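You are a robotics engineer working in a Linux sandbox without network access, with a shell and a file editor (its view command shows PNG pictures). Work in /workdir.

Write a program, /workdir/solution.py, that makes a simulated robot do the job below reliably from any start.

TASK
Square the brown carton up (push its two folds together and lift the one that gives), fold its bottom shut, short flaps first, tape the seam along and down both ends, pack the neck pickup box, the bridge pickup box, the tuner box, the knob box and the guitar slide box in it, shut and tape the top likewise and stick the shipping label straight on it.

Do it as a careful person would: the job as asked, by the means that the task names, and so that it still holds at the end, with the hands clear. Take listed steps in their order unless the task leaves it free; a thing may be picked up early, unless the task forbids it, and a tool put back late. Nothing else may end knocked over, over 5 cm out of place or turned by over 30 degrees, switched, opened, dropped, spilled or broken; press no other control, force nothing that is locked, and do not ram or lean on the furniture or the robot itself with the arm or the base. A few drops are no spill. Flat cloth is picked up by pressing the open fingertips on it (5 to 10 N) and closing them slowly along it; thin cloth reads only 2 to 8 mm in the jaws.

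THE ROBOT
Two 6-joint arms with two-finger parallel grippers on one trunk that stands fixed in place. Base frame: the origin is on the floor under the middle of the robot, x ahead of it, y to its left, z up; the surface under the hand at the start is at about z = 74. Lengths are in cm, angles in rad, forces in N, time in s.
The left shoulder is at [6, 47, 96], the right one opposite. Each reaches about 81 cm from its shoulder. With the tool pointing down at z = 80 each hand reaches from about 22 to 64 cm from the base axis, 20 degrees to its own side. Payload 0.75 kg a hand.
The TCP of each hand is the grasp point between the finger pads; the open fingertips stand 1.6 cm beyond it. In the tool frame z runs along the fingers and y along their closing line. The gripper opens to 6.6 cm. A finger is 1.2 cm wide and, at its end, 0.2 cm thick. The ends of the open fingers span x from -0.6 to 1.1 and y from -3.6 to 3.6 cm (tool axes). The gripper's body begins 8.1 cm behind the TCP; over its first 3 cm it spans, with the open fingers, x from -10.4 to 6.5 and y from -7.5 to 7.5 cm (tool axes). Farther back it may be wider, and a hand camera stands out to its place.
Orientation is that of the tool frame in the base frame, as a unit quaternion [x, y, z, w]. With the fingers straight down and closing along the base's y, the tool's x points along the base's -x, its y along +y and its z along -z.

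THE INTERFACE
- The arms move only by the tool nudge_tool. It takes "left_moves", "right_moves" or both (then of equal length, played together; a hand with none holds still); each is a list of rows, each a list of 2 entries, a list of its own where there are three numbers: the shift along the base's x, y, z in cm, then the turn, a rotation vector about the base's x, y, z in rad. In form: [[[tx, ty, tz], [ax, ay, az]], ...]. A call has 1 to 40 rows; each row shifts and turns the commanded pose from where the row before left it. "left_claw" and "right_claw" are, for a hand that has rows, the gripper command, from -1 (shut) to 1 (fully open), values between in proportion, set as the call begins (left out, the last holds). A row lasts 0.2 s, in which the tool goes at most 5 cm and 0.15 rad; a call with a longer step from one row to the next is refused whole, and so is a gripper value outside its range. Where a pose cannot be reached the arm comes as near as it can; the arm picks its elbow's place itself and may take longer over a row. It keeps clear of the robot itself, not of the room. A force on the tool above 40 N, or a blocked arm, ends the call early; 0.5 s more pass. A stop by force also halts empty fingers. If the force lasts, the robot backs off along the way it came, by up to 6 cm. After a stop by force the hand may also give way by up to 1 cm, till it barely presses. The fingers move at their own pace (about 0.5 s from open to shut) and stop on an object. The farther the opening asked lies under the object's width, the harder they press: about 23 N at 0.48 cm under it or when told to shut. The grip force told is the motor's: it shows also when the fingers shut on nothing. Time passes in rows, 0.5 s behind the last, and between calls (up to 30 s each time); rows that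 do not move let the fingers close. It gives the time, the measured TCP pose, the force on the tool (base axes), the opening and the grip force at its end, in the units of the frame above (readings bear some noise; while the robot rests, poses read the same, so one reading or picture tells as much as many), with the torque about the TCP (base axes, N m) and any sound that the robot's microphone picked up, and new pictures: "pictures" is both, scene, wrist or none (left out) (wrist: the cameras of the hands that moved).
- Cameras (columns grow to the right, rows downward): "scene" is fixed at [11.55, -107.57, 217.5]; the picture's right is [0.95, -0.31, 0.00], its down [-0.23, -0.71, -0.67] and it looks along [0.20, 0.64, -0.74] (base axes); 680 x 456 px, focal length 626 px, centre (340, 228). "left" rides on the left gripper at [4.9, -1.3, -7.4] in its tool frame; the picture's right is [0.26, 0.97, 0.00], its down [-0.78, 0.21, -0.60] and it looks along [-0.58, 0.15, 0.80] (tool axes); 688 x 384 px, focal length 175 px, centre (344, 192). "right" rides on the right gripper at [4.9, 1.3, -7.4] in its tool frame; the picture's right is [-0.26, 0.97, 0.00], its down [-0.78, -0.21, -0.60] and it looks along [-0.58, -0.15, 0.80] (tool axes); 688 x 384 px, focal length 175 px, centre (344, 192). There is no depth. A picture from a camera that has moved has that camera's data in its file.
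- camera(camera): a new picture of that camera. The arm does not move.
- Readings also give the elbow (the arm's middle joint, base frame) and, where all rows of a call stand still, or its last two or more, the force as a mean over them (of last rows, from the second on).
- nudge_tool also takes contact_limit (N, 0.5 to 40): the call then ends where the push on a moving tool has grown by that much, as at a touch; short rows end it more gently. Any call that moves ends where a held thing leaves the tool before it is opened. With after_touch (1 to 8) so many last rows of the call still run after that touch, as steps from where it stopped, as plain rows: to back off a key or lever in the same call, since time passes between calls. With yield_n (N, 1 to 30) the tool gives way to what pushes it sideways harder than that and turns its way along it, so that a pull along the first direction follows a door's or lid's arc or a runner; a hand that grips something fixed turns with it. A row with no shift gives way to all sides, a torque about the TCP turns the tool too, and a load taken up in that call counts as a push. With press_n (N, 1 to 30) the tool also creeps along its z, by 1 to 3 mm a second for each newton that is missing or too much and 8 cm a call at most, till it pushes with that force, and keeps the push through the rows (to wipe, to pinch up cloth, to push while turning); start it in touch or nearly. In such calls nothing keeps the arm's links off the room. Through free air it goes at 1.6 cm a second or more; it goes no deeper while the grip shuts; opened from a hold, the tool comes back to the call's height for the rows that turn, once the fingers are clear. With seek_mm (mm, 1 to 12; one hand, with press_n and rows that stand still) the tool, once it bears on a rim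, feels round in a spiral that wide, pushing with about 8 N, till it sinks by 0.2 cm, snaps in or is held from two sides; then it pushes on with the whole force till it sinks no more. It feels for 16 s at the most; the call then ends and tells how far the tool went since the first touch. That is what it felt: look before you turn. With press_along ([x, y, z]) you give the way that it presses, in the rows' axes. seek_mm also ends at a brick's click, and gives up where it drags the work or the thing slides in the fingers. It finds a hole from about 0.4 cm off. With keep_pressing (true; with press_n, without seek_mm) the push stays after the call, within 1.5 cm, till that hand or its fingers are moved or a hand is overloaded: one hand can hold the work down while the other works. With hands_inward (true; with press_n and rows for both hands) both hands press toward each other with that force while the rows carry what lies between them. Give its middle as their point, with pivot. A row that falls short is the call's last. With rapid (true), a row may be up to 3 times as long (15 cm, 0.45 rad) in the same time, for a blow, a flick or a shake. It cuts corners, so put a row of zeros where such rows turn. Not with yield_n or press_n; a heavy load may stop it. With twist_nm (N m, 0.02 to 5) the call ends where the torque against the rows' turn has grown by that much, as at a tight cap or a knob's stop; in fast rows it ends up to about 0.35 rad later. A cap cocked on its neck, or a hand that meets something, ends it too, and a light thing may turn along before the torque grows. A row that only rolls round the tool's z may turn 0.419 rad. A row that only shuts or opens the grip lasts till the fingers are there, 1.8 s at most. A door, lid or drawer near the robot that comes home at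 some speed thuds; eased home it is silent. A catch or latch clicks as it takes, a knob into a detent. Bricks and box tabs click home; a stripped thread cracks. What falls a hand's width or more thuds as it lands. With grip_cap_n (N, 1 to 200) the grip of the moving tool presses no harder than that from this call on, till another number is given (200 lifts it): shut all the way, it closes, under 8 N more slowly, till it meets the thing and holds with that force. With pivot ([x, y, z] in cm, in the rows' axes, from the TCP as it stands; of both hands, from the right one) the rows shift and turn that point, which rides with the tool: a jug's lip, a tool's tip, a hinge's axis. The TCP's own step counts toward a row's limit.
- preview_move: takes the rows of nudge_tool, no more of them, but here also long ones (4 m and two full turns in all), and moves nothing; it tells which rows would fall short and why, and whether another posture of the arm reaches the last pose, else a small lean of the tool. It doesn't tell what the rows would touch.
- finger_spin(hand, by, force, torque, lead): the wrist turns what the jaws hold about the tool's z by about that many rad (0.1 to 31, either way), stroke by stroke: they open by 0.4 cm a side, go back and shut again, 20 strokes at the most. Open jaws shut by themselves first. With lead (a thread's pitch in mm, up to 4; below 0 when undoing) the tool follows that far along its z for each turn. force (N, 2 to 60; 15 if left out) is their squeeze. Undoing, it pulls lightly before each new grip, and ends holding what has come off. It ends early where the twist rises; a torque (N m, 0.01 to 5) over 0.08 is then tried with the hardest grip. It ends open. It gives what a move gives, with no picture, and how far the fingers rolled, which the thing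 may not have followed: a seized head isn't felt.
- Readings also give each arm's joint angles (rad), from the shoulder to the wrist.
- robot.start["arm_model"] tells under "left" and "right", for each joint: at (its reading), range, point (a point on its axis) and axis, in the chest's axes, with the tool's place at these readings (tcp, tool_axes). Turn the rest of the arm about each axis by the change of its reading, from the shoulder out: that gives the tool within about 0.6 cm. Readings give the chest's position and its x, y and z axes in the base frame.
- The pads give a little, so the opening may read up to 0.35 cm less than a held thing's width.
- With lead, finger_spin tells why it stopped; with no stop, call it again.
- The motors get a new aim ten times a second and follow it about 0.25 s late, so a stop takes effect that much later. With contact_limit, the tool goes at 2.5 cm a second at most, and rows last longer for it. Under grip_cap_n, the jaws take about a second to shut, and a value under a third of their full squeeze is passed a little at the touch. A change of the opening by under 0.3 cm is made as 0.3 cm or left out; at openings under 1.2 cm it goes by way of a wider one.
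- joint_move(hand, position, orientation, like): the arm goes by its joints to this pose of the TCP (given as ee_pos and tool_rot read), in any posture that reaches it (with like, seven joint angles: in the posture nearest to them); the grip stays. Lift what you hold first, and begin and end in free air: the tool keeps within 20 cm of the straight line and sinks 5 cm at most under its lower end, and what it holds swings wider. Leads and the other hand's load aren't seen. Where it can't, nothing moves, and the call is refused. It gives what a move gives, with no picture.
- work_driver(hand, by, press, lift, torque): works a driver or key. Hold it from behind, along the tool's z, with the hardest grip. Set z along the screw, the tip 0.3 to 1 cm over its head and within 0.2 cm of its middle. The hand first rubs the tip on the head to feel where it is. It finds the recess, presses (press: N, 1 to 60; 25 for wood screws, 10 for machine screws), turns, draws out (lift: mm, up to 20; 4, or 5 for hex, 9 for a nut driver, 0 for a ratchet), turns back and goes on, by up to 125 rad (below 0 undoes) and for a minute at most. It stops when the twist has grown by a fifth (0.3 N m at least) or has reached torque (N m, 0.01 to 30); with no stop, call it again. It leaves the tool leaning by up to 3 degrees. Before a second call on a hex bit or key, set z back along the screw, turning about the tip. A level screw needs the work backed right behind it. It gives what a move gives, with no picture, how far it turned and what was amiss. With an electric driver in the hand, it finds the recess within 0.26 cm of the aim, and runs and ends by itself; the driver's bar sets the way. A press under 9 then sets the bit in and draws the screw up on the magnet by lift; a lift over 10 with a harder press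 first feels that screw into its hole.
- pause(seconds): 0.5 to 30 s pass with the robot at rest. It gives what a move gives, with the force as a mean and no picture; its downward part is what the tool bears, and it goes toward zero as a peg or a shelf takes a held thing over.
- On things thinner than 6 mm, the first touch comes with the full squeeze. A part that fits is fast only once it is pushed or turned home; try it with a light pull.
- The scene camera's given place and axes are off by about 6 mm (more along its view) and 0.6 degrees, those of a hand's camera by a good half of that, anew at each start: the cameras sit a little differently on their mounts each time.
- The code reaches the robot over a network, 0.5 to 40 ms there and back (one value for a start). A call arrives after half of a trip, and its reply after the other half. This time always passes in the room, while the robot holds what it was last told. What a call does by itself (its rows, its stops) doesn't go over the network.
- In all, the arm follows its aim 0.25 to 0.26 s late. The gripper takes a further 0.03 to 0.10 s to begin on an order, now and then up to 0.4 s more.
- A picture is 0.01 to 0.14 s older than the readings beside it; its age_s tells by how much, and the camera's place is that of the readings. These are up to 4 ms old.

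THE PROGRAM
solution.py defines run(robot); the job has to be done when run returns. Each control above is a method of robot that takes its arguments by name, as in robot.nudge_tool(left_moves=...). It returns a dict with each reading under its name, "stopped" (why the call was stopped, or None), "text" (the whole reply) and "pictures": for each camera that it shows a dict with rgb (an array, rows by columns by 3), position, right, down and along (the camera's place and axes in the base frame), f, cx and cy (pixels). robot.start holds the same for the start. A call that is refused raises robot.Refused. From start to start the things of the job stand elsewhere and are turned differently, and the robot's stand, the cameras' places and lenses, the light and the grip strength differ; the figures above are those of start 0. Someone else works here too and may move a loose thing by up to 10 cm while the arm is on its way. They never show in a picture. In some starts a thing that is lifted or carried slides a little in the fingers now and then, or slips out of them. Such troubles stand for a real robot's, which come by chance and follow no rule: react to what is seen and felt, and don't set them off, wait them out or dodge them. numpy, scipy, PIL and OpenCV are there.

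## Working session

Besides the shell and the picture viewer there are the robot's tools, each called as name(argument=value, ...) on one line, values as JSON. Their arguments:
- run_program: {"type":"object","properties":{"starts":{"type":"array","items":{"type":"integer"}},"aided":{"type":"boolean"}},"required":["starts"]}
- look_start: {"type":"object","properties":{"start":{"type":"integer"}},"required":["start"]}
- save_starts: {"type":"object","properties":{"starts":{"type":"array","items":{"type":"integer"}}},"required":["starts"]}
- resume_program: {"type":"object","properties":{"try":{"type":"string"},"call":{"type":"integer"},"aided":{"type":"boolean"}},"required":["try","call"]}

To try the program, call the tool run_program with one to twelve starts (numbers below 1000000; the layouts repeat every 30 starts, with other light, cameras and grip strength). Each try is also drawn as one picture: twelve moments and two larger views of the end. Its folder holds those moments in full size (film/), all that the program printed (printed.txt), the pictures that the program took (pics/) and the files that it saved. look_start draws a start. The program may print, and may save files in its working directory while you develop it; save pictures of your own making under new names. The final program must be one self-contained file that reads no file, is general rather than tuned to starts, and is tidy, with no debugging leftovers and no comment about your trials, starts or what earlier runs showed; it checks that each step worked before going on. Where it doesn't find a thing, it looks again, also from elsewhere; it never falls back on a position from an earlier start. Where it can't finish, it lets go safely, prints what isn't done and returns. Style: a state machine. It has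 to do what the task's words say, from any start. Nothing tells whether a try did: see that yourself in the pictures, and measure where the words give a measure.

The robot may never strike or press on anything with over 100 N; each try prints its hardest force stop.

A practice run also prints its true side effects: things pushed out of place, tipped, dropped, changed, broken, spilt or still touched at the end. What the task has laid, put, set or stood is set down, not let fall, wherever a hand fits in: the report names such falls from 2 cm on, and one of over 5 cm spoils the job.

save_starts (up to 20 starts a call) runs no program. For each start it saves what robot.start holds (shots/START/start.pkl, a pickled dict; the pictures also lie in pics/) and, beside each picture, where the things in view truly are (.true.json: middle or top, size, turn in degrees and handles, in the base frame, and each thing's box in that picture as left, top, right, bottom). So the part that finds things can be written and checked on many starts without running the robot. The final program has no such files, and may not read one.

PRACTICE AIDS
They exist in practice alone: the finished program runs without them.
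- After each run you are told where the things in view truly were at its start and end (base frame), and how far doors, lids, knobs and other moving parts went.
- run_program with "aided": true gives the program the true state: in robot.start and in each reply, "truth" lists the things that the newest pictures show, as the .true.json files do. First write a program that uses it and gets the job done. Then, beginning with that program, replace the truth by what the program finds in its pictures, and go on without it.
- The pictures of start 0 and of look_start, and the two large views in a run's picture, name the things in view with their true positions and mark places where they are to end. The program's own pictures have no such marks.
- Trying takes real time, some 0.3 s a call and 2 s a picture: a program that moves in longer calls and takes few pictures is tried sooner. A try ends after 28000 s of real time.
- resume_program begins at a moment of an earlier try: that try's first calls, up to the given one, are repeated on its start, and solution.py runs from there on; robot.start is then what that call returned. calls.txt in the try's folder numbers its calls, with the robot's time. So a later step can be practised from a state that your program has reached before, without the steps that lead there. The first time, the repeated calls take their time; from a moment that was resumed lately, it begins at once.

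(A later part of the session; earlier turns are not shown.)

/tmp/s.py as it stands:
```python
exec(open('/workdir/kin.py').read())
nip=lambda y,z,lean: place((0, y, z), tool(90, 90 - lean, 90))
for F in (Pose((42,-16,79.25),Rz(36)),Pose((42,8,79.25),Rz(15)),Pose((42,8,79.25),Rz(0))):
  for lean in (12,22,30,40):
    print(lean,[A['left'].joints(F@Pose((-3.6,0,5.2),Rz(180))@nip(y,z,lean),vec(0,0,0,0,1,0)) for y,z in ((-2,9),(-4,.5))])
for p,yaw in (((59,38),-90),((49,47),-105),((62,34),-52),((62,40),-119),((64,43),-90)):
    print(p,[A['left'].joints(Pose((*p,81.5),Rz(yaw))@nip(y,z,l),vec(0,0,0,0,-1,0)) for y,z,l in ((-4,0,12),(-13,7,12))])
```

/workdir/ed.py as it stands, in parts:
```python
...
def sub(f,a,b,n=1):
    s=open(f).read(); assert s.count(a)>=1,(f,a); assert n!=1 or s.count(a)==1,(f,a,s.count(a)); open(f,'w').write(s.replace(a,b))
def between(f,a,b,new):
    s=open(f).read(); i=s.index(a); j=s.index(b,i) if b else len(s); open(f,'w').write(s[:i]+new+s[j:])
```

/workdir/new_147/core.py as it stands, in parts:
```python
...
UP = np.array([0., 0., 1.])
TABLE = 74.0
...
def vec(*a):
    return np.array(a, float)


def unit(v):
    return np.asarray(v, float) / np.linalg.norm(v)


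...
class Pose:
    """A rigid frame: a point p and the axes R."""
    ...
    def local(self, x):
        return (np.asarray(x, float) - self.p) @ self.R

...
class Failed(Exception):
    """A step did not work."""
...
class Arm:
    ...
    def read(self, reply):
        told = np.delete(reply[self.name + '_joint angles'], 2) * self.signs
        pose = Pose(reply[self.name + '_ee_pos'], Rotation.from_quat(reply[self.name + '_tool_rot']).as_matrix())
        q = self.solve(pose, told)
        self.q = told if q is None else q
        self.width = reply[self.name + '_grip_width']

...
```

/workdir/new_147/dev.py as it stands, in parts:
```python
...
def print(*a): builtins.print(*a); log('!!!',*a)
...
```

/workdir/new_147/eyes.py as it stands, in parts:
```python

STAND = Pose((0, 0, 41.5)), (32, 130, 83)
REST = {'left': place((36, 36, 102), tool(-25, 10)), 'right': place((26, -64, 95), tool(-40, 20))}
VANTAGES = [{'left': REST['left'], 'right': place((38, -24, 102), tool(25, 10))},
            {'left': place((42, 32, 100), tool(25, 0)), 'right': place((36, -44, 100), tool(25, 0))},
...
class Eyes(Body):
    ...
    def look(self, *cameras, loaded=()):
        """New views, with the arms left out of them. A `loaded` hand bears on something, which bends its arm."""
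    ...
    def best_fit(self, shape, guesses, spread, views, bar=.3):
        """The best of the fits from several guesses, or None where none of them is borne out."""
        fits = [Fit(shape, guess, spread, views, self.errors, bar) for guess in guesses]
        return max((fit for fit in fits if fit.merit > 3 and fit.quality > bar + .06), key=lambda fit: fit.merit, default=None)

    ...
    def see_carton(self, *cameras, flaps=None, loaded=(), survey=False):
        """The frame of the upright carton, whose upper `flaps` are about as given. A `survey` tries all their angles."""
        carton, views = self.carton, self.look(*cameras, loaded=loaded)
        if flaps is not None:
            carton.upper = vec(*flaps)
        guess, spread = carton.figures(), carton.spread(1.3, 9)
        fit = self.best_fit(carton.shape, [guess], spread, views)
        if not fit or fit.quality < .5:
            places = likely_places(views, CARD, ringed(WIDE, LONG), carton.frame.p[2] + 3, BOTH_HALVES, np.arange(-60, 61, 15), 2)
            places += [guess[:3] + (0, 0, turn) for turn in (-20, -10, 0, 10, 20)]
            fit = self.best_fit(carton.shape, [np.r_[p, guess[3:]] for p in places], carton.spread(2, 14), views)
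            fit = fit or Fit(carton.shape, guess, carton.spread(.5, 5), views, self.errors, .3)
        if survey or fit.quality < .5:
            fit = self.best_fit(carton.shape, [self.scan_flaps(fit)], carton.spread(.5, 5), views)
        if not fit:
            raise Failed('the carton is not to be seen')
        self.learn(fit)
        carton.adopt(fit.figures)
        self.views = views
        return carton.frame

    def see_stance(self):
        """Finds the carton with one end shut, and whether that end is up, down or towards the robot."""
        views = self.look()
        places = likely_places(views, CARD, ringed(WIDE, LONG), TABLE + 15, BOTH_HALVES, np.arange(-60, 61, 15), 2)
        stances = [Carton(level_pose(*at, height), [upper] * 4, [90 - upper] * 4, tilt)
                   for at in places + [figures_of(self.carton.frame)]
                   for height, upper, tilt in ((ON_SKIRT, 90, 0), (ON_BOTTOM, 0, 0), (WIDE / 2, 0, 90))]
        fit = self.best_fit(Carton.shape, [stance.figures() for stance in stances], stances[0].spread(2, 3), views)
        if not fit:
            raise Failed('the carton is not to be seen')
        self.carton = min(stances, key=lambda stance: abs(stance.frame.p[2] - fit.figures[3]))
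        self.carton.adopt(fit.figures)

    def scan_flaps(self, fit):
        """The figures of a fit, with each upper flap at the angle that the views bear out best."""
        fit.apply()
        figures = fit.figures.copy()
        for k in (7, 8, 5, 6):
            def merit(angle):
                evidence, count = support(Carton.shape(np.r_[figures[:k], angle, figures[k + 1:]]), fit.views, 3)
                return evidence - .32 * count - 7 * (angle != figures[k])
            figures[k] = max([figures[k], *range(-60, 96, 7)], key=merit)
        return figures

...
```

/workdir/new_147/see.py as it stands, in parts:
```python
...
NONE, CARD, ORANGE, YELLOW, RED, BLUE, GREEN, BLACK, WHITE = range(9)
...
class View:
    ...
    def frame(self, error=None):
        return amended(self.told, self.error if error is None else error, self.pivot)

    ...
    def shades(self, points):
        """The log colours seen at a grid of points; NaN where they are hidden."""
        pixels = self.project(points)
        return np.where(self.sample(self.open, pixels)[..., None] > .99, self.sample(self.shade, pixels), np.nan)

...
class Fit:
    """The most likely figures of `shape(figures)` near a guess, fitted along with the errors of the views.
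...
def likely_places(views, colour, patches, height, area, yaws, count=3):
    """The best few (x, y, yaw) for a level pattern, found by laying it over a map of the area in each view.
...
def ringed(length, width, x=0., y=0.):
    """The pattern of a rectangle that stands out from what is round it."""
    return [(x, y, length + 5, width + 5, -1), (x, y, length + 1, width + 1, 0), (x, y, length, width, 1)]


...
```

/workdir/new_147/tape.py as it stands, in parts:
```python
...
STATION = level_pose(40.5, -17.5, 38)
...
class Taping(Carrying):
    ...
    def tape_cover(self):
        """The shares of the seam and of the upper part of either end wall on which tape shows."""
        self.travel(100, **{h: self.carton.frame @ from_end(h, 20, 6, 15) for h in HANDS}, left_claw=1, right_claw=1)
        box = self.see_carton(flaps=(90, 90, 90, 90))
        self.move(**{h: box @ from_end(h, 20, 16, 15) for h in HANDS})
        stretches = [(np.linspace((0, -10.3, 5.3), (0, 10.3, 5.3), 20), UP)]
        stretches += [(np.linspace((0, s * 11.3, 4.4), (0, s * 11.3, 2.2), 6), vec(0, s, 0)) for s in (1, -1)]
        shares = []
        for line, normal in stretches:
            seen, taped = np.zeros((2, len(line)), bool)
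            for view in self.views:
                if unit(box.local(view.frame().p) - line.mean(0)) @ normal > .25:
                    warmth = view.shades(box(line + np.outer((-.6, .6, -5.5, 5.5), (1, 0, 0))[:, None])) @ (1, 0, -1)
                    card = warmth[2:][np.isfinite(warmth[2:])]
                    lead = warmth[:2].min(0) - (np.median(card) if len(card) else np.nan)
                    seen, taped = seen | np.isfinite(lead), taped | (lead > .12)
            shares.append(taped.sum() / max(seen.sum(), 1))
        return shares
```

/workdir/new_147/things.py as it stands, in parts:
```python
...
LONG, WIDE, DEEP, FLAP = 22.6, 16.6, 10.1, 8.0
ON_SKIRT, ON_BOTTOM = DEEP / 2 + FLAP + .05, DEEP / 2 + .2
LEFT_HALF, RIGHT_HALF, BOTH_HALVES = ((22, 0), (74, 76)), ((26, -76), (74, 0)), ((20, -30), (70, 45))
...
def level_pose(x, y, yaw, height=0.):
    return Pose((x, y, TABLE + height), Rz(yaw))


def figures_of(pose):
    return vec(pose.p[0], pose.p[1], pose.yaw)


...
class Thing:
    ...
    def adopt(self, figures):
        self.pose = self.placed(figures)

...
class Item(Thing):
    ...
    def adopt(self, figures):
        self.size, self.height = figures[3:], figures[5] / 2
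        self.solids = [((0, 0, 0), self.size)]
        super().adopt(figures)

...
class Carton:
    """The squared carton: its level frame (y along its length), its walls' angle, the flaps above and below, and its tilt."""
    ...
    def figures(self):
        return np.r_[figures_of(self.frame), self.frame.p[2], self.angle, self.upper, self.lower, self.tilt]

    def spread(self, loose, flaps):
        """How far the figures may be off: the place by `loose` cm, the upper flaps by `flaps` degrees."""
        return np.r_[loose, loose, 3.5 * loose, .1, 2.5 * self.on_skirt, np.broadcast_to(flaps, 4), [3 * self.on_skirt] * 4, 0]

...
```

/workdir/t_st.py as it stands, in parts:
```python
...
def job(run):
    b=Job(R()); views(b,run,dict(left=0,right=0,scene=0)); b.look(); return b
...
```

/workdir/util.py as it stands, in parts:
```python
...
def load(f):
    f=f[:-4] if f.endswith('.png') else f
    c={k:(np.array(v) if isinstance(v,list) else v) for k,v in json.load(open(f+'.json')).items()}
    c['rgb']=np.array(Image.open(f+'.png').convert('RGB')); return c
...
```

```bash
cd /workdir && cat runs/147_start135/pics/292_left.json; echo; cat runs/147_start135/pics/293_right.json; echo; for r in 147_start12{4,5,6,7,9} 147_start13{0,1,2,3,4} 120_start105; do python3 - $r <<'E'
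import sys,json,glob
r=sys.argv[1]
for f in sorted(glob.glob(f'/workdir/runs/{r}/pics/*_left.json')):
    j=json.load(open(f))
    if j['position'][2]<93 and j['along'][1]<-.3 and j['along'][2]>-.1 and 15<j['position'][1]<25 and 33<j['position'][0]<48: print(r,f[-14:],j['position'],j['along'])
E
done; python3 -c "
from PIL import Image
im=Image.open('/workdir/runs/147_start135/pics/294_scene.png').crop((150,50,500,350)).resize((1050,900),Image.LANCZOS); im.save('/workdir/v.png')"; grep -n "HAND_POINTS\|def hand_points" -A6 new/core.py | head -40
```

```text
{"position": [42.22, 21.75, 91.95], "right": [0.9504, 0.1921, -0.2446], "down": [0.1769, 0.3128, 0.9332], "along": [0.2558, -0.9302, 0.2634], "f": 175.4, "cx": 344.0, "cy": 192.0, "age_s": 0.037}
{"position": [42.26, -21.77, 91.94], "right": [-0.8659, 0.0627, 0.4961], "down": [0.4547, -0.3141, 0.8334], "along": [0.2081, 0.9473, 0.2435], "f": 175.4, "cx": 344.0, "cy": 192.0, "age_s": 0.039}
147_start124 /177_left.json [44.53, 24.36, 86.8] [0.0133, -0.948, 0.318]
147_start124 /288_left.json [41.16, 20.97, 91.89] [0.2069, -0.948, 0.2417]
147_start124 /295_left.json [39.26, 23.5, 79.58] [0.135, -0.9558, 0.261]
147_start124 /502_left.json [35.51, 24.05, 80.68] [0.2714, -0.9053, 0.3267]
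147_start125 /199_left.json [44.07, 23.21, 87.18] [-0.0606, -0.9462, 0.3179]
147_start125 /310_left.json [39.86, 20.78, 91.86] [0.1489, -0.9588, 0.2417]
147_start125 /317_left.json [38.13, 23.12, 79.86] [0.0869, -0.9583, 0.2721]
147_start125 /511_left.json [34.18, 23.74, 81.2] [0.2239, -0.9111, 0.3461]
147_start126 /203_left.json [43.65, 23.77, 88.38] [0.1326, -0.9053, 0.4035]
147_start126 /321_left.json [40.24, 23.68, 80.63] [0.197, -0.9205, 0.3376]
147_start126 /511_left.json [37.2, 24.15, 81.78] [0.3431, -0.8527, 0.394]
147_start127 /206_left.json [44.3, 24.46, 87.72] [0.0295, -0.9355, 0.352]
147_start127 /320_left.json [40.99, 21.29, 92.17] [0.1858, -0.9438, 0.2735]
147_start127 /327_left.json [39.4, 23.89, 79.92] [0.1337, -0.9474, 0.2907]
147_start127 /521_left.json [35.73, 23.53, 81.19] [0.2853, -0.8901, 0.3554]
147_start129 /184_left.json [45.06, 24.84, 87.75] [0.107, -0.9251, 0.3643]
147_start129 /293_left.json [41.91, 21.72, 92.66] [0.2783, -0.9189, 0.2795]
147_start129 /300_left.json [40.4, 24.38, 80.17] [0.2199, -0.9336, 0.283]
147_start129 /495_left.json [37.18, 24.93, 81.13] [0.3393, -0.875, 0.3455]
147_start129 /598_left.json [33.45, 23.88, 82.67] [0.5226, -0.7811, 0.3417]
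147_start130 /194_left.json [43.82, 23.2, 87.43] [0.0212, -0.9391, 0.343]
147_start130 /309_left.json [41.13, 21.26, 91.92] [0.1683, -0.9515, 0.2572]
147_start130 /316_left.json [39.61, 23.85, 79.88] [0.1118, -0.9553, 0.274]
147_start130 /536_left.json [36.48, 24.07, 80.98] [0.2228, -0.9121, 0.3441]
147_start131 /195_left.json [40.67, 24.5, 86.87] [0.0414, -0.9529, 0.3005]
147_start131 /306_left.json [40.37, 20.86, 91.36] [0.1505, -0.9638, 0.2202]
147_start131 /313_left.json [38.55, 23.38, 79.39] [0.0781, -0.9652, 0.2496]
147_start131 /509_left.json [34.25, 23.76, 80.69] [0.2219, -0.9219, 0.3175]
147_start132 /194_left.json [43.92, 23.98, 87.58] [0.1227, -0.9379, 0.3244]
147_start132 /302_left.json [41.83, 21.59, 91.8] [0.2779, -0.9291, 0.2441]
147_start132 /309_left.json [40.24, 24.32, 79.48] [0.2117, -0.9462, 0.245]
147_start132 /505_left.json [35.94, 24.92, 80.68] [0.351, -0.886, 0.3033]
147_start133 /215_left.json [43.54, 23.93, 87.41] [0.039, -0.9306, 0.3639]
147_start133 /323_left.json [41.27, 21.12, 92.08] [0.1945, -0.9394, 0.2822]
147_start133 /330_left.json [39.86, 23.77, 80.02] [0.1424, -0.9429, 0.3011]
147_start133 /531_left.json [34.93, 24.42, 81.11] [0.286, -0.8869, 0.3629]
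147_start134 /208_left.json [43.18, 23.28, 87.16] [0.125, -0.9464, 0.2977]
147_start134 /317_left.json [41.26, 21.32, 91.83] [0.2884, -0.932, 0.2196]
147_start134 /324_left.json [39.43, 24.09, 79.5] [0.2207, -0.9483, 0.2281]
147_start134 /525_left.json [36.32, 23.99, 80.58] [0.3501, -0.8915, 0.2875]
120_start105 /176_left.json [43.89, 23.5, 87.39] [0.1149, -0.9319, 0.344]
120_start105 /296_left.json [39.28, 22.97, 80.13] [0.1903, -0.9116, 0.3644]
120_start105 /493_left.json [36.75, 24.32, 81.02] [0.2899, -0.8996, 0.3266]
127:def hand_points(width):
128-    """Points on the outside of a hand and its wrist, in the tool frame."""
129-    fingers = [(.25 + x * (.6 + 2.4 * t), s * (width / 2 + .2 + 3.4 * t), 1.6 - 9.7 * t)
130-               for t in np.linspace(0, 1, 14) for x in (-1, 0, 1) for s in (-1, 1)]
131-    return np.vstack([fingers, grid((-2.5, -7.5, -11), (2.5, 7.5, -8.1), 5), grid((-10.4, -2.5, -14), (7, 2.5, -8), 5),
132-                      grid((-3, -3, -23), (3, 3, -15), 3)])
133-
--
135:HAND_POINTS = hand_points(6.6)
136-
137-
138-class Failed(Exception):
139-    """A step did not work."""
140-
141-
--
230:        room = self.wall - max(pose(HAND_POINTS)[:, 1].max(), self.elbow(q)[1] + 7.5)
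231-        return min((q - self.LOW).min(), (self.HIGH - q).min(), q[2] - self.BEND - 0.25, room / 10)
232-
233-    def off_wall(self, pose):
234:        return pose - vec(0, max(0, pose(HAND_POINTS)[:, 1].max() + .7 - self.wall), 0)
235-
236-    def raised(self, pose, height):
237-        """The pose with its fingertips lifted to `height`, or as far as the arm reaches."""
238-        pose, lifts = self.off_wall(pose), np.linspace(max(0, height - pose(TIP)[2]), 0, 5)
239-        return next((pose + UP * z for z in lifts if self.margin(pose + UP * z) > 0), pose)
240-
```

View /workdir/v.png

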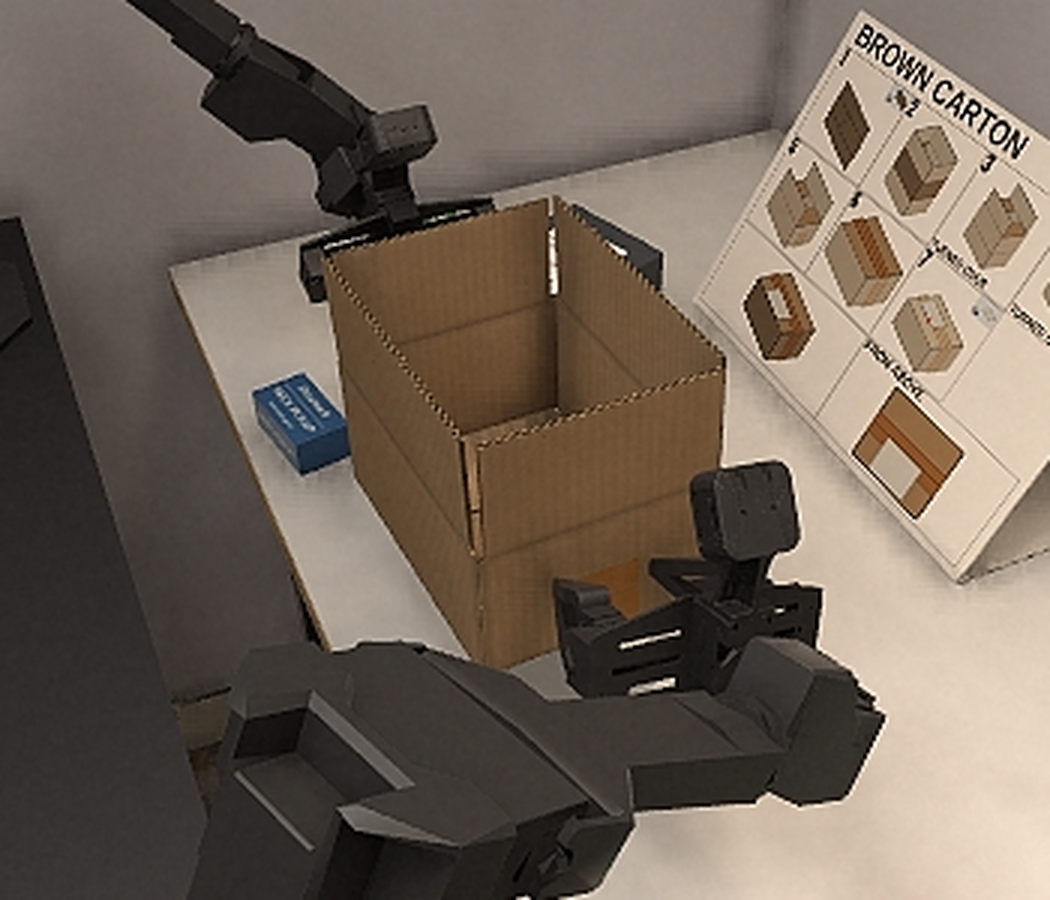

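```bash
cd /workdir && python3 - <<'E'
from ed import *
between('eyes.py','    def see_stance(self):','    def scan_flaps','''    def see_stance(self):
        """Finds the carton with one end shut, and whether that end is up, down or towards the robot."""
        views = self.look()
        stances = [Carton(level_pose(*at, height), [upper] * 4, [90 - upper] * 4, tilt)
                   for at in self.carton_places(views, TABLE + 16) + [figures_of(self.carton.frame)]
                   for height, upper, tilt in ((ON_SKIRT, 90, 0), (ON_BOTTOM, 0, 0), (WIDE / 2, 0, 90))]
        fit = self.best_fit(Carton.shape, [stance.figures() for stance in stances], stances[0].spread(2.5, 3), views)
        if not fit:
            raise Failed('the carton is not to be seen')
        self.carton = min(stances, key=lambda stance: abs(stance.frame.p[2] - fit.figures[3]))
        self.carton.adopt(fit.figures)
        return self.carton.frame

    @staticmethod
    def carton_places(views, height):
        """Where the upright carton's top may be, by all the views and by the scene camera alone."""
        pattern = CARD, ringed(WIDE, LONG), height, BOTH_HALVES, np.arange(-60, 61, 15), 2
        return likely_places(views, *pattern) + likely_places([view for view in views if not view.arm], *pattern)

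''')
sub('eyes.py',"""            places = likely_places(views, CARD, ringed(WIDE, LONG), carton.frame.p[2] + 3, BOTH_HALVES, np.arange(-60, 61, 15), 2)
            places += [guess[:3] + (0, 0, turn) for turn in (-20, -10, 0, 10, 20)]
""","""            places = self.carton_places(views, carton.frame.p[2] + 3) + [guess[:3] + (0, 0, a) for a in (-20, -10, 0, 10, 20)]
""")
E
cd /workdir && grep -n "see_carton(" new/*.py | grep -v "see_carton()" | grep "'" ; python3 t_st.py; ls runs/139_start117/pics/*.png | xargs -n1 basename | sort -n | sed -n '85,125p' | tr '\n' ' '
```

```text
new/pack.py:29:        self.see_carton('scene', hand)
new/pack.py:77:        box, (twist, length) = self.see_carton('scene', 'right'), self.nipped
new/shut.py:65:        box = self.see_carton(flaps=(56, 95, *longs), loaded=['right'])
new/shut.py:76:        self.see_carton('scene', 'right', flaps=(90, 86, 50, longs[1]))
new/shut.py:99:        if self.see_carton(flaps=(90, 90, self.carton.upper[2], 90), loaded=['right']).gap(box)[0] > 3:
new/tape.py:22:        self.see_carton('scene', 'left')
new/tape.py:26:        self.see_carton('scene', 'left', flaps=(90, 90, 90, 90), loaded=['left'])
[array([ 38.,   7., -60.]), array([40. , 10.5, 60. ])] [array([ 38.5, -20. ,   0. ]), array([41.5,  3. , 15. ])]
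[41.6  0.4  8.3 87.1 90.3 91.2 90.1 90.  90.   0.   0.   0.   0.   0. ] 2.5570688247680664
[array([ 37.5,   7. , -60. ]), array([41.,  9., 60.])] [array([41.5,  3. , 15. ]), array([ 38.5, -19.5,   0. ])]
[41.5 -0.4  8.5 79.2 89.7 -5.3  7.1  0.3  0.6 90.  90.  90.  90.   0. ] 2.4066851139068604
[array([ 37.5,   7. , -60. ]), array([40.5, 10. , 60. ])] [array([ 38.5, -19.5,   0. ]), array([ 38.5, -23.5,   0. ])]
[41.6 -0.3  8.5 79.2 89.7 -4.9  6.6  0.2  0.6 90.  90.  90.  90.   0. ] 2.378530740737915
214_left.png 215_right.png 216_scene.png 219_left.png 220_right.png 221_scene.png 229_left.png 230_right.png 231_scene.png 236_left.png 237_right.png 238_scene.png 282_left.png 283_right.png 284_scene.png 287_scene.png 288_left.png 293_scene.png 294_left.png 296_scene.png 297_right.png 299_scene.png 300_right.png 309_left.png 310_right.png 311_scene.png 315_left.png 316_right.png 317_scene.png 324_left.png 325_right.png 326_scene.png 331_left.png 332_right.png 333_scene.png 359_left.png 360_right.png 361_scene.png 368_left.png 369_right.png 370_scene.png 
```

```bash
cd /workdir && cat > t_st2.py <<'E'
exec(open('t_st.py').read().split("if __name__")[0])
for run,ns,true in (('147_start135',(308,318,328,338,348),'bottom'),('147_start135',(270,279),'skirt'),('147_start128',(),'')):
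    b=job(run)
    for n in ns:
        views(b,run,dict(left=n,right=n+1,scene=n+2)); b.carton=Carton(STATION+UP*ON_SKIRT,(90,)*4,(0,)*4)
        V=b.look(); out=[]
        for at in b.carton_places(V,TABLE+16)+[figures_of(b.carton.frame)]:
            for height,upper,tilt in ((ON_SKIRT, 90, 0), (ON_BOTTOM, 0, 0), (WIDE / 2, 0, 90)):
                c=Carton(level_pose(*at,height),[upper]*4,[90-upper]*4,tilt); f=Fit(Carton.shape,c.figures(),Carton(Pose(),[90]*4,[0]*4).spread(2.5,3),V,b.errors,.3)
                out.append((f.merit,f.quality,f.count,f.z@f.z,f.figures[:4],tilt))
        out.sort(key=lambda x:-x[0]); print(n,true,[('m%.0f q%.2f/%d z%.0f'%o[:4],o[4],o[5]) for o in out[:2]])
        at=out[0][4][:3]; o2=[]
        for height,upper,tilt in ((ON_SKIRT, 90, 0), (ON_BOTTOM, 0, 0), (WIDE / 2, 0, 90)):
            c=Carton(level_pose(*at,height),[upper]*4,[90-upper]*4,tilt); f=Fit(Carton.shape,c.figures(),Carton(Pose(),[90]*4,[0]*4).spread(1,3),V,b.errors,.3)
            o2.append('m%.0f q%.2f/%d z%.0f'%(f.merit,f.quality,f.count,f.z@f.z))
        print('     again',o2)
E
python3 t_st2.py
```

```text
308 bottom [('m92 q0.73/569 z18', array([41.6,  0.4,  8.3, 87.1]), 0), ('m91 q0.69/619 z16', array([41.6, -0.3,  8.5, 79.3]), 0)]
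     again ['m88 q0.73/546 z17', 'm88 q0.68/619 z16', 'm55 q0.62/512 z23']
318 bottom [('m90 q0.69/625 z16', array([41.5, -0.4,  8.5, 79.3]), 0), ('m89 q0.73/547 z16', array([41.5,  0.4,  8.2, 87.1]), 0)]
     again ['m90 q0.72/572 z16', 'm90 q0.69/616 z15', 'm62 q0.65/533 z29']
328 bottom [('m89 q0.69/605 z16', array([41.6, -0.3,  8.5, 79.3]), 0), ('m89 q0.69/602 z16', array([41.6, -0.3,  8.5, 79.3]), 0)]
     again ['m84 q0.72/533 z17', 'm90 q0.69/599 z14', 'm62 q0.66/513 z28']
338 bottom [('m88 q0.69/612 z16', array([41.6, -0.3,  8.5, 79.3]), 0), ('m88 q0.72/562 z19', array([41.5,  0.3,  8.3, 87.1]), 0)]
     again ['m86 q0.73/533 z16', 'm88 q0.68/611 z16', 'm67 q0.68/514 z27']
348 bottom [('m87 q0.68/609 z17', array([41.6, -0.3,  8.5, 79.3]), 0), ('m84 q0.71/539 z16', array([41.6,  0.4,  8.2, 87.1]), 0)]
     again ['m86 q0.71/554 z15', 'm90 q0.69/613 z15', 'm60 q0.66/502 z28']
270 skirt [('m51 q0.67/347 z6', array([ 41. , -17.3,  35. ,  87.1]), 0), ('m50 q0.67/344 z5', array([ 41. , -17.3,  35.1,  87.1]), 0)]
     again ['m51 q0.68/341 z5', 'm40 q0.55/416 z8', 'm16 q0.47/315 z13']
279 skirt [('m69 q0.61/575 z8', array([ 41.1, -17.8,  34.9,  87.1]), 0), ('m63 q0.58/584 z7', array([ 40.7, -17.3,  34.9,  87.1]), 0)]
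     again ['m65 q0.59/576 z7', 'm47 q0.52/542 z6', 'm7 q0.37/488 z17']
```

```bash
cd /workdir && python3 - <<'E'
from ed import *
between('eyes.py','    def see_stance(self):','    @staticmethod\n    def carton_places','''    def see_stance(self):
        """Finds the carton with one end taped, and whether that end is up, down or towards the robot."""
        self.views = self.look()
        stances = lambda at: [Carton(level_pose(*at, height), [upper] * 4, [90 - upper] * 4, tilt)
                              for height, upper, tilt in ((ON_SKIRT, 90, 0), (ON_BOTTOM, 0, 0), (WIDE / 2, 0, 90))]
        guesses = sum(map(stances, self.carton_places(self.views, TABLE + 16) + [figures_of(self.carton.frame)]), [])
        fit = self.best_fit(Carton.shape, [guess.figures() for guess in guesses], guesses[0].spread(2.5, 3), self.views)
        if not fit:
            raise Failed('the carton is not to be seen')
        up, down, lying = stances(fit.figures[:3])
        self.carton = lying if fit.figures[-1] else up if self.tape_share(up.frame, SEAM, UP) > .5 else down

    def tape_share(self, box, line, normal):
        """The share of a line on the carton, as far as the last views show it, that is warmer in colour than the card beside."""
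        seen, taped = np.zeros((2, len(line)), bool)
        for view in self.views:
            if unit(box.local(view.frame().p) - line.mean(0)) @ normal > .25:
                warmth = view.shades(box(line + np.outer((-.6, .6, -5.5, 5.5), (1, 0, 0))[:, None])) @ (1, 0, -1)
                card = warmth[2:][np.isfinite(warmth[2:])]
                lead = warmth[:2].min(0) - (np.median(card) if len(card) else np.nan)
                seen, taped = seen | np.isfinite(lead), taped | (lead > .12)
        return taped.sum() / max(seen.sum(), 1)

''')
sub('eyes.py',"STAND = Pose((0, 0, 41.5)), (32, 130, 83)\n","STAND = Pose((0, 0, 41.5)), (32, 130, 83)\nSEAM = np.linspace((0, -10.3, 5.3), (0, 10.3, 5.3), 20)\n")
s=open('tape.py').read(); i=s.index("        stretches = [(np.linspace((0, -10.3")
s=s[:i]+"""        ends = [(np.linspace((0, s * 11.3, 4.4), (0, s * 11.3, 2.2), 6), vec(0, s, 0)) for s in (1, -1)]
        return [self.tape_share(box, line, normal) for line, normal in [(SEAM, UP)] + ends]
"""
open('tape.py','w').write(s)
E
cd /workdir; cat > t_st3.py <<'E'
exec(open('t_st.py').read().split("if __name__")[0])
def triples(run):
    fs=sorted(int(f.split('/')[-1].split('_')[0]) for f in glob.glob(f'runs/{run}/pics/*_left.png'))
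    return [n for n in fs if os.path.exists(f'runs/{run}/pics/{n+1:03d}_right.png') and os.path.exists(f'runs/{run}/pics/{n+2:03d}_scene.png')]
run=sys.argv[1]; b=job(run); T=triples(run)
if len(sys.argv)>3: T=[n for n in T if int(sys.argv[2])<=n<=int(sys.argv[3])]
for n in T:
    views(b,run,dict(left=n,right=n+1,scene=n+2)); b.carton=Carton(STATION+UP*ON_SKIRT,(90,)*4,(0,)*4)
    try: b.see_stance(); f=b.carton.frame; print(run,n,b.carton.figures()[[0,1,2,3,13]],'share %.2f'%b.tape_share(level_pose(*figures_of(f),ON_SKIRT),SEAM,UP))
    except Failed as e: print(run,n,e)
E
nproc; (python3 t_st3.py 147_start135 265 400 > /tmp/a1 & python3 t_st3.py 139_start117 275 330 >/tmp/a2 & python3 t_st3.py 147_start124 262 305 >/tmp/a3 & python3 t_st3.py 147_start128 325 385 > /tmp/a4; wait); cat /tmp/a[1-4]
```

```text
2
147_start135 270 [ 41.  -17.3  35.   87.1   0. ] share 1.00
147_start135 279 [ 41.1 -17.8  34.9  87.1   0. ] share 1.00
147_start135 292 the carton is not to be seen
147_start135 308 [41.6  0.4  8.3 79.2  0. ] share 0.20
147_start135 318 [41.5 -0.4  8.5 79.2  0. ] share 0.15
147_start135 328 [41.6 -0.3  8.5 79.2  0. ] share 0.15
147_start135 338 [41.6 -0.3  8.5 79.2  0. ] share 0.10
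147_start135 348 [41.6 -0.3  8.5 79.2  0. ] share 0.15
139_start117 282 [ 41.1 -18.9  38.7  87.1   0. ] share 1.00
139_start117 309 [ 41.3 -18.8  38.3  87.1   0. ] share 1.00
139_start117 315 [ 40.9 -18.5  38.4  87.1   0. ] share 1.00
139_start117 324 [ 38.9 -20.8  37.2  82.3  90. ] share 0.00
147_start124 266 [ 40.3 -18.5  37.1  87.1   0. ] share 1.00
147_start124 275 [ 40.2 -18.4  37.1  87.1   0. ] share 1.00
147_start124 288 the carton is not to be seen
147_start124 295 the carton is not to be seen
147_start124 303 [40.9  0.1  3.3 79.2  0. ] share 0.06
147_start128 325 [ 41.  -17.5  40.2  79.2   0. ] share 0.00
147_start128 351 [ 40.9 -17.7  33.8  79.2   0. ] share 0.00
147_start128 356 [ 40.9 -17.7  34.3  79.2   0. ] share 0.00
147_start128 364 [ 40.5 -17.9  33.8  79.2   0. ] share 0.33
147_start128 371 [ 39.9 -18.   33.   87.1   0. ] share 0.55
```

```bash
cd /workdir && awk '$2>=255 && $2<=640' runs/147_start128/calls.txt | awk '{printf "%s:%s:%s ", $1,int($2),substr($4,1,1)}'; echo; ls runs/147_start128/pics/*.png | xargs -n1 basename | sed 's/.png//' | sort -n | awk -F_ '$1>170 && $1<430' | tr '\n' ' '; cat > sheet2.py <<'E'
import sys
from PIL import Image,ImageDraw
run=sys.argv[1]; import glob
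sel=[glob.glob(f'/workdir/runs/{run}/pics/{int(n):03d}_*.png')[0] for n in sys.argv[2:]]
W=Image.new('RGB',(688*3,400*((len(sel)+2)//3)))
for i,f in enumerate(sel):
    im=Image.open(f).convert('RGB'); im=im.crop((150,90,580,340)).resize((688,400),Image.LANCZOS) if 'scene' in f else im
    ImageDraw.Draw(im).text((5,5),f.split('/')[-1],fill='yellow'); W.paste(im,(688*(i%3),400*(i//3)))
W=W.resize((W.width*3//4,W.height*3//4)); W.save('/workdir/v.png')
E
```

```text
169:255:n 170:257:j 171:260:n 172:262:n 173:263:n 174:263:c 175:263:c 176:264:c 177:264:n 178:266:n 179:268:n 180:274:n 181:275:n 182:277:n 183:277:c 184:277:c 185:278:c 186:279:n 187:281:n 188:283:j 189:284:n 190:285:n 191:285:c 192:285:c 193:287:n 194:289:n 195:291:n 196:291:c 197:291:c 198:297:n 199:297:c 200:297:c 201:304:n 202:304:c 203:304:c 204:306:n 205:308:n 206:310:n 207:312:n 208:317:n 209:317:c 210:317:c 211:317:c 212:319:n 213:320:n 214:320:c 215:320:c 216:320:c 217:321:n 218:322:n 219:326:n 220:329:n 221:332:n 222:333:n 223:334:n 224:334:n 225:338:n 226:341:n 227:343:n 228:344:n 229:345:n 230:346:n 231:349:n 232:354:n 233:356:n 234:360:n 235:361:n 236:363:n 237:369:n 238:371:n 239:375:n 240:376:n 241:378:n 242:379:n 243:381:n 244:382:n 245:382:n 246:386:n 247:392:n 248:392:c 249:392:c 250:392:c 251:397:n 252:397:c 253:397:c 254:398:c 255:403:n 256:403:c 257:403:c 258:403:c 259:406:n 260:408:n 261:409:n 262:410:n 263:413:n 264:416:n 265:416:c 266:416:c 267:416:c 268:422:n 269:422:c 270:422:c 271:422:c 272:425:n 273:427:n 274:428:n 275:429:n 276:431:n 277:435:n 278:435:c 279:435:c 280:435:c 281:440:n 282:440:c 283:440:c 284:440:c 285:445:n 286:446:c 287:446:c 288:446:c 289:449:n 290:451:j 291:454:n 292:456:n 293:457:n 294:457:c 295:457:c 296:457:c 297:458:n 298:460:n 299:461:n 300:466:n 301:468:n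 302:470:n 303:470:c 304:470:c 305:470:c 306:472:n 307:473:n 308:475:j 309:476:n 310:478:n 311:478:c 312:478:c 313:479:n 314:481:n 315:482:n 316:482:c 317:483:c 318:489:n 319:489:c 320:489:c 321:496:n 322:496:c 323:496:c 324:498:n 325:500:n 326:502:n 327:503:n 328:509:n 329:509:c 330:509:c 331:509:c 332:511:n 333:512:n 334:512:c 335:512:c 336:512:c 337:513:n 338:514:n 339:518:n 340:521:n 341:529:n 342:529:c 343:529:c 344:529:c 345:531:n 346:533:n 347:540:n 348:543:n 349:543:c 350:543:c 351:543:c 352:544:n 353:545:n 354:546:n 355:549:n 356:557:n 357:561:n 358:564:n 359:566:n 360:574:n 361:575:n 362:576:n 363:580:n 364:583:n 365:585:n 366:588:n 367:594:n 368:596:n 369:601:n 370:604:n 371:608:n 372:609:n 373:610:n 374:615:n 375:615:c 376:615:c 377:615:c 378:616:n 379:618:n 380:620:j 381:621:n 382:627:n 383:629:n 384:629:c 385:629:c 386:629:c 387:630:n 388:632:n 389:633:n 390:638:n 
174_left 175_right 176_scene 181_left 182_right 183_scene 184_left 185_right 186_scene 192_left 193_right 194_scene 201_left 203_right 204_scene 210_scene 211_left 215_scene 216_left 218_scene 219_right 221_scene 222_right 228_left 229_right 230_scene 233_left 234_right 235_scene 270_left 271_right 272_scene 274_left 275_right 276_scene 278_left 279_right 280_scene 287_left 288_right 289_scene 291_left 292_right 293_scene 300_left 301_right 302_scene 304_left 305_right 306_scene 308_left 309_right 310_scene 316_left 317_right 318_scene 325_left 326_right 327_scene 333_scene 334_left 338_scene 339_left 341_scene 342_right 344_scene 345_right 351_left 352_right 353_scene 356_left 357_right 358_scene 364_left 365_right 366_scene 371_left 372_right 373_scene 399_left 400_right 401_scene 408_left 409_right 410_scene 417_left 418_right 419_scene 424_left 425_right 426_scene 
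```

```bash
cd /workdir && python3 sheet2.py 147_start128 228 229 230 233 234 235 270 271 272 304 305 306 356 357 358
```

```text
(no output)
```

View /workdir/v.png

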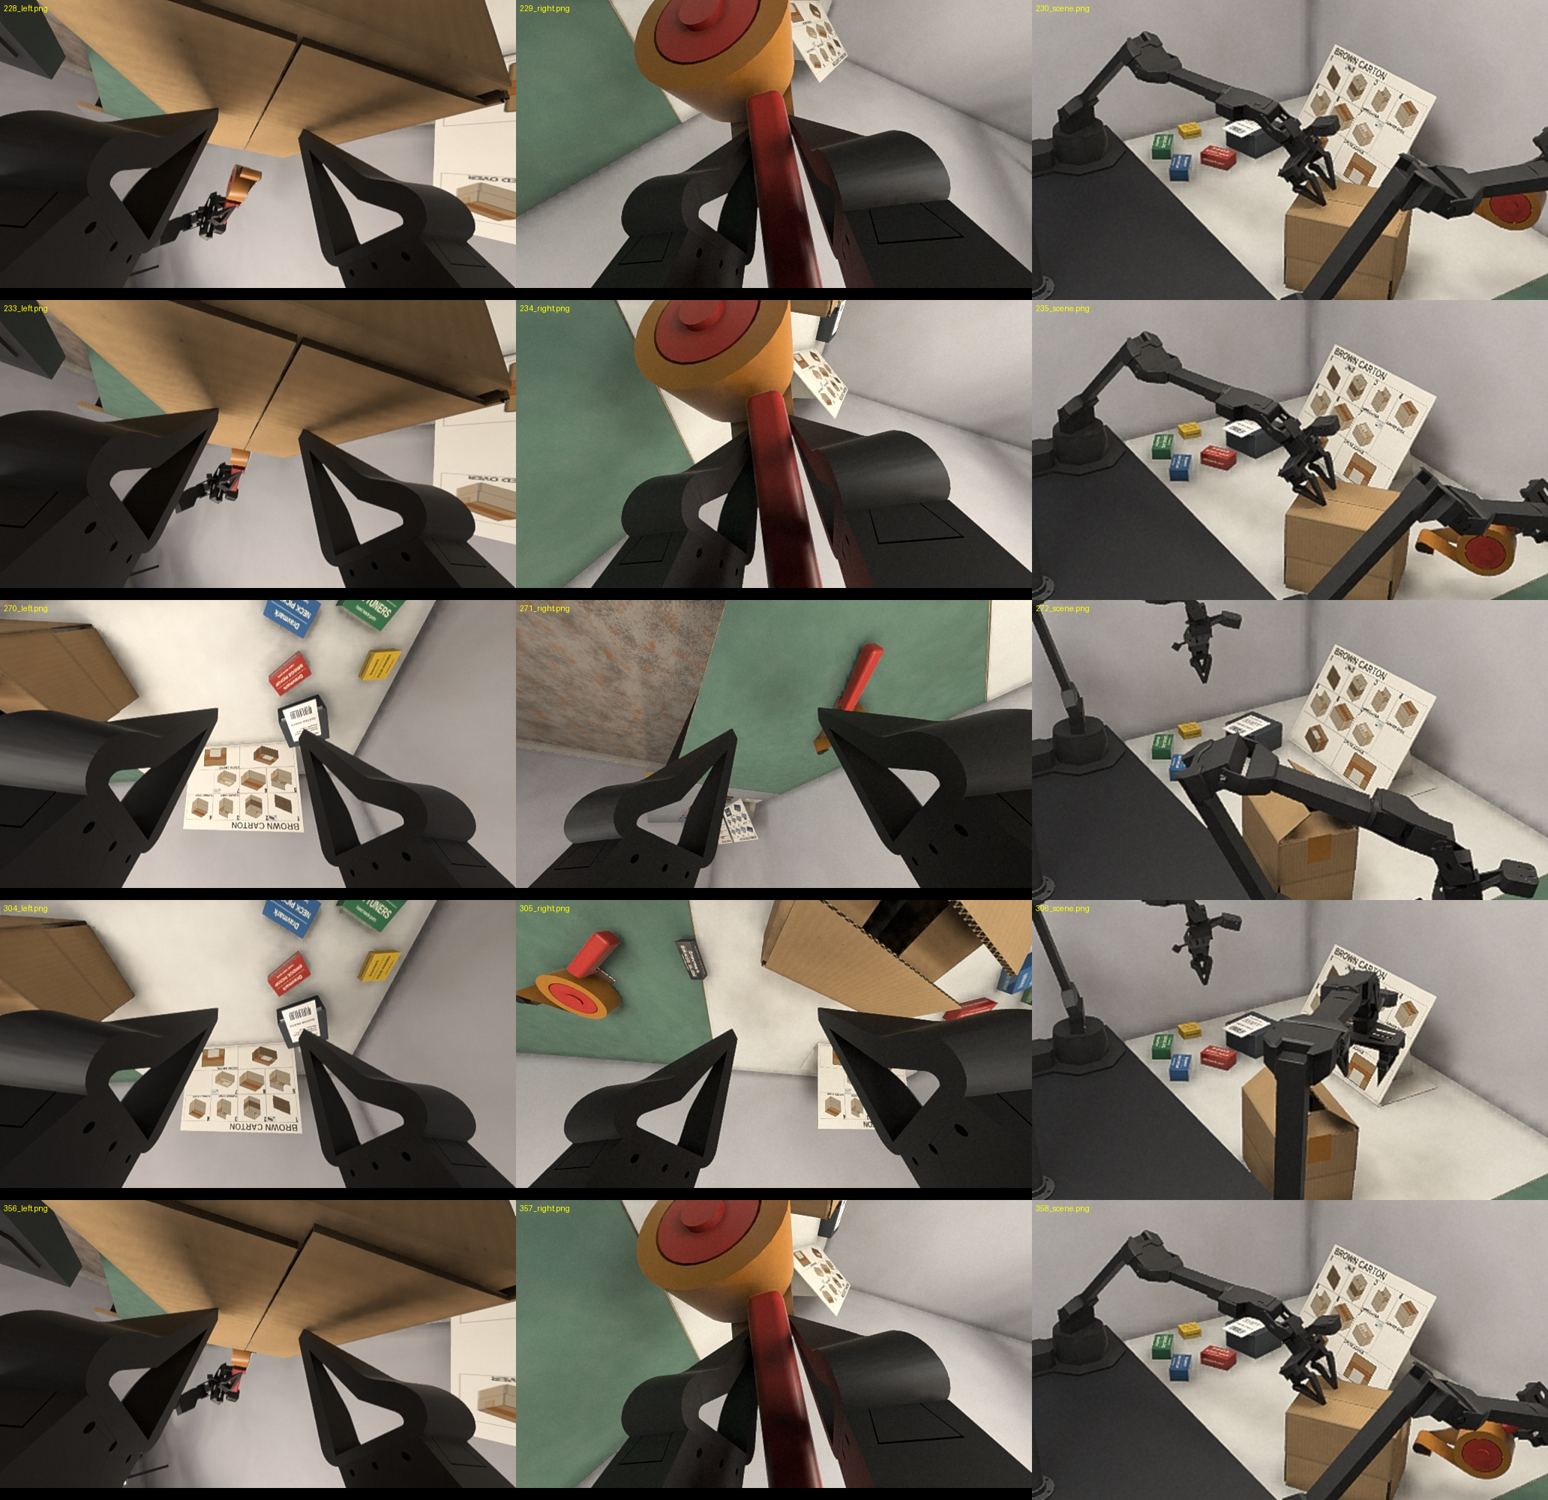

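```bash
cd /workdir && for s in 127 133 130; do echo $s; awk '$2>=150 && $2<=470' runs/147_start$s/calls.txt | awk '{printf "%s:%s%s ", $1,int($2),substr($4,1,1)}' | sed 's/[0-9]*:[0-9]*c [0-9]*:[0-9]*c \([0-9]*:[0-9]*\)c/[\1 CCC]/g' | cut -c1-1500; echo;  ls runs/147_start$s/pics/*_scene.png | xargs -n1 basename | sed 's/_scene.png//' | sort -n | awk '$1>100 && $1<260' | tr '\n' ' '; echo; done
```

```text
127
92:152n 93:154n 94:155n 95:156n [98:157 CCC] [101:157 CCC] [104:157 CCC] 105:163n 106:163n [109:164 CCC] 110:168n 111:171n 112:172n [115:172 CCC] 116:173n 117:177n 118:178n 119:180n 120:182n 121:188n 122:190n 123:193n 124:193c 125:193c 126:195n 127:200n 128:203n [131:203 CCC] 132:207n 133:209n 134:210n 135:211n 136:214n [139:214 CCC] 140:217n 141:222n 142:224n 143:226n [146:226 CCC] 147:229n 148:231n 149:231n 150:232n 151:236n 152:240n [155:240 CCC] 156:246n [159:246 CCC] 160:250n 161:256n 162:259n 163:261n [166:261 CCC] 167:264n 168:269n 169:271n 170:273n [173:273 CCC] [176:275 CCC] 177:277n 178:279j 179:282n 180:284n 181:285n [184:285 CCC] 185:286n 186:288n 187:290n 188:296n 189:297n 190:299n [193:299 CCC] 194:301n 195:303n 196:305j 197:306n 198:308n 199:308c 200:308c 201:309n 202:309n 203:310n 204:312n 205:314n 206:314c 207:314c 208:321n 209:321c 210:321c 211:327n 212:327c 213:327c 214:330n 215:330n 216:332n 217:334n 218:336n 219:341n [222:341 CCC] 223:343n 224:344n 225:345n [228:345 CCC] 229:347n 230:347n 231:351n 232:354n 233:357n 234:358n 235:359n 236:360n 237:363n 238:366n 239:375n 240:376n [243:376 CCC] 244:378n 245:380n 246:387n 247:390n [250:390 CCC] 251:391n 252:392n 253:393n 254:396n 255:404n 256:408n 257:412n 258:413n 259:422n 260:423n 261:424n 262:427n 263:430n 264:432n 265:436n 266:441n 267:443n 268:449n 269:451n 270:455n 271:456n 272:458n 273:462n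 [276:462 CCC] 277:464n 278:465n 279:467j 280:469n 

115 118 121 126 132 143 151 160 168 178 182 190 197 200 208 217 223 230 233 236 246 252 
133
98:150n 99:156n 100:157n 101:158n 102:160n [105:160 CCC] [108:161 CCC] [111:161 CCC] 112:166n 113:167n [116:167 CCC] 117:171n 118:174n 119:175n [122:175 CCC] 123:176n 124:177n 125:178n 126:181n 127:182n 128:184n 129:186n 130:187n 131:189n 132:190n 133:193n 134:193c 135:193c 136:196n 137:201n 138:203n [141:203 CCC] 142:209n 143:211n 144:213n 145:214n 146:217n [149:217 CCC] 150:219n 151:225n 152:226n 153:229n [156:229 CCC] 157:232n 158:233n 159:234n 160:235n 161:238n 162:243n [165:243 CCC] 166:248n [169:249 CCC] 170:253n 171:258n 172:261n 173:263n [176:263 CCC] 177:266n 178:271n 179:273n 180:275n [183:275 CCC] [186:277 CCC] 187:279n 188:281j 189:284n 190:286n 191:287n [194:288 CCC] 195:289n 196:290n 197:292n 198:298n 199:299n 200:301n [203:302 CCC] 204:303n 205:305n 206:307j 207:308n 208:310n 209:310c 210:310c 211:311n 212:313n 213:315n 214:315c 215:315c 216:321n 217:321c 218:321c 219:328n 220:328c 221:328c 222:330n 223:331n 224:333n 225:335n 226:337n 227:342n [230:342 CCC] 231:344n 232:345n [235:345 CCC] 236:347n 237:347n 238:351n 239:354n 240:363n 241:364n [244:364 CCC] 245:366n 246:368n 247:375n 248:378n [251:378 CCC] 252:380n 253:380n 254:381n 255:382n 256:385n 257:393n 258:397n 259:400n 260:402n 261:410n 262:412n 263:413n 264:416n 265:419n 266:421n 267:425n 268:430n 269:432n 270:438n 271:440n 272:444n 273:445n 274:447n 275:451n [278:451 CCC] 279:453n 280:455n 281:456j 282:458n 283:465n 284:466n [287:466 CCC] 288:467n 289:468n 290:469n 

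102 106 122 125 128 133 139 152 160 169 177 187 191 199 206 209 217 226 232 237 240 243 253 258 
130
93:152n [96:152 CCC] 97:155n 98:156n [101:156 CCC] 102:162n [105:163 CCC] 106:164n 107:165n 108:167n 109:169n 110:175n 111:177n 112:178n 113:180n [116:180 CCC] [119:180 CCC] [122:181 CCC] 123:186n 124:187n [127:187 CCC] 128:192n 129:194n 130:195n [133:195 CCC] 134:196n 135:200n 136:201n 137:203n 138:205n 139:206n 140:212n 141:214n 142:217n 143:217c 144:217c 145:219n 146:224n 147:227n [150:227 CCC] 151:231n 152:233n 153:234n 154:235n 155:238n [158:238 CCC] 159:241n 160:246n 161:248n 162:250n [165:250 CCC] [168:252 CCC] 169:254n 170:256j 171:259n 172:261n 173:262n [176:262 CCC] 177:263n 178:265n 179:266n 180:272n 181:274n 182:276n [185:276 CCC] 186:278n 187:280n 188:281j 189:282n 190:284n 191:284c 192:284c 193:285n 194:286n 195:288n 196:290n 197:290c 198:290c 199:296n 200:296c 201:296c 202:303n 203:303c 204:303c 205:305n 206:307n 207:309n 208:311n 209:316n [212:316 CCC] 213:318n 214:319n [217:319 CCC] 218:321n 219:321n 220:325n 221:328n 222:336n 223:337n [226:338 CCC] 227:339n 228:342n 229:349n 230:352n [233:352 CCC] 234:353n 235:354n 236:357n 237:365n 238:369n 239:372n 240:374n 241:382n 242:384n 243:384n 244:388n 245:391n 246:393n 247:394n 248:398n 249:403n 250:405n 251:411n 252:413n 253:417n 254:419n 255:420n 256:421n 257:423n 258:423n 259:424n 260:428n 261:434n [264:434 CCC] 265:441n [268:441 CCC] 269:443n 270:445n 271:447j 272:448n 273:455n 274:456n [277:456 CCC] 278:457n 279:459n 280:461n 281:465n 

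102 108 114 119 123 135 138 141 146 152 163 170 178 185 188 196 206 212 218 221 224 233 238 248 255 
```

```bash
cd /workdir && python3 sheet2.py 147_start127 158 159 160 166 167 168 176 177 178 > /dev/null; cp v.png v1.png; python3 sheet2.py 147_start133 167 168 169 175 176 177 185 186 187; python3 -c "
from PIL import Image
a,b=Image.open('/workdir/v1.png'),Image.open('/workdir/v.png'); W=Image.new('RGB',(a.width,a.height*2)); W.paste(a,(0,0)); W.paste(b,(0,a.height)); W.resize((W.width*5//6,W.height*5//6)).save('/workdir/v.png')"
```

```text
(no output)
```

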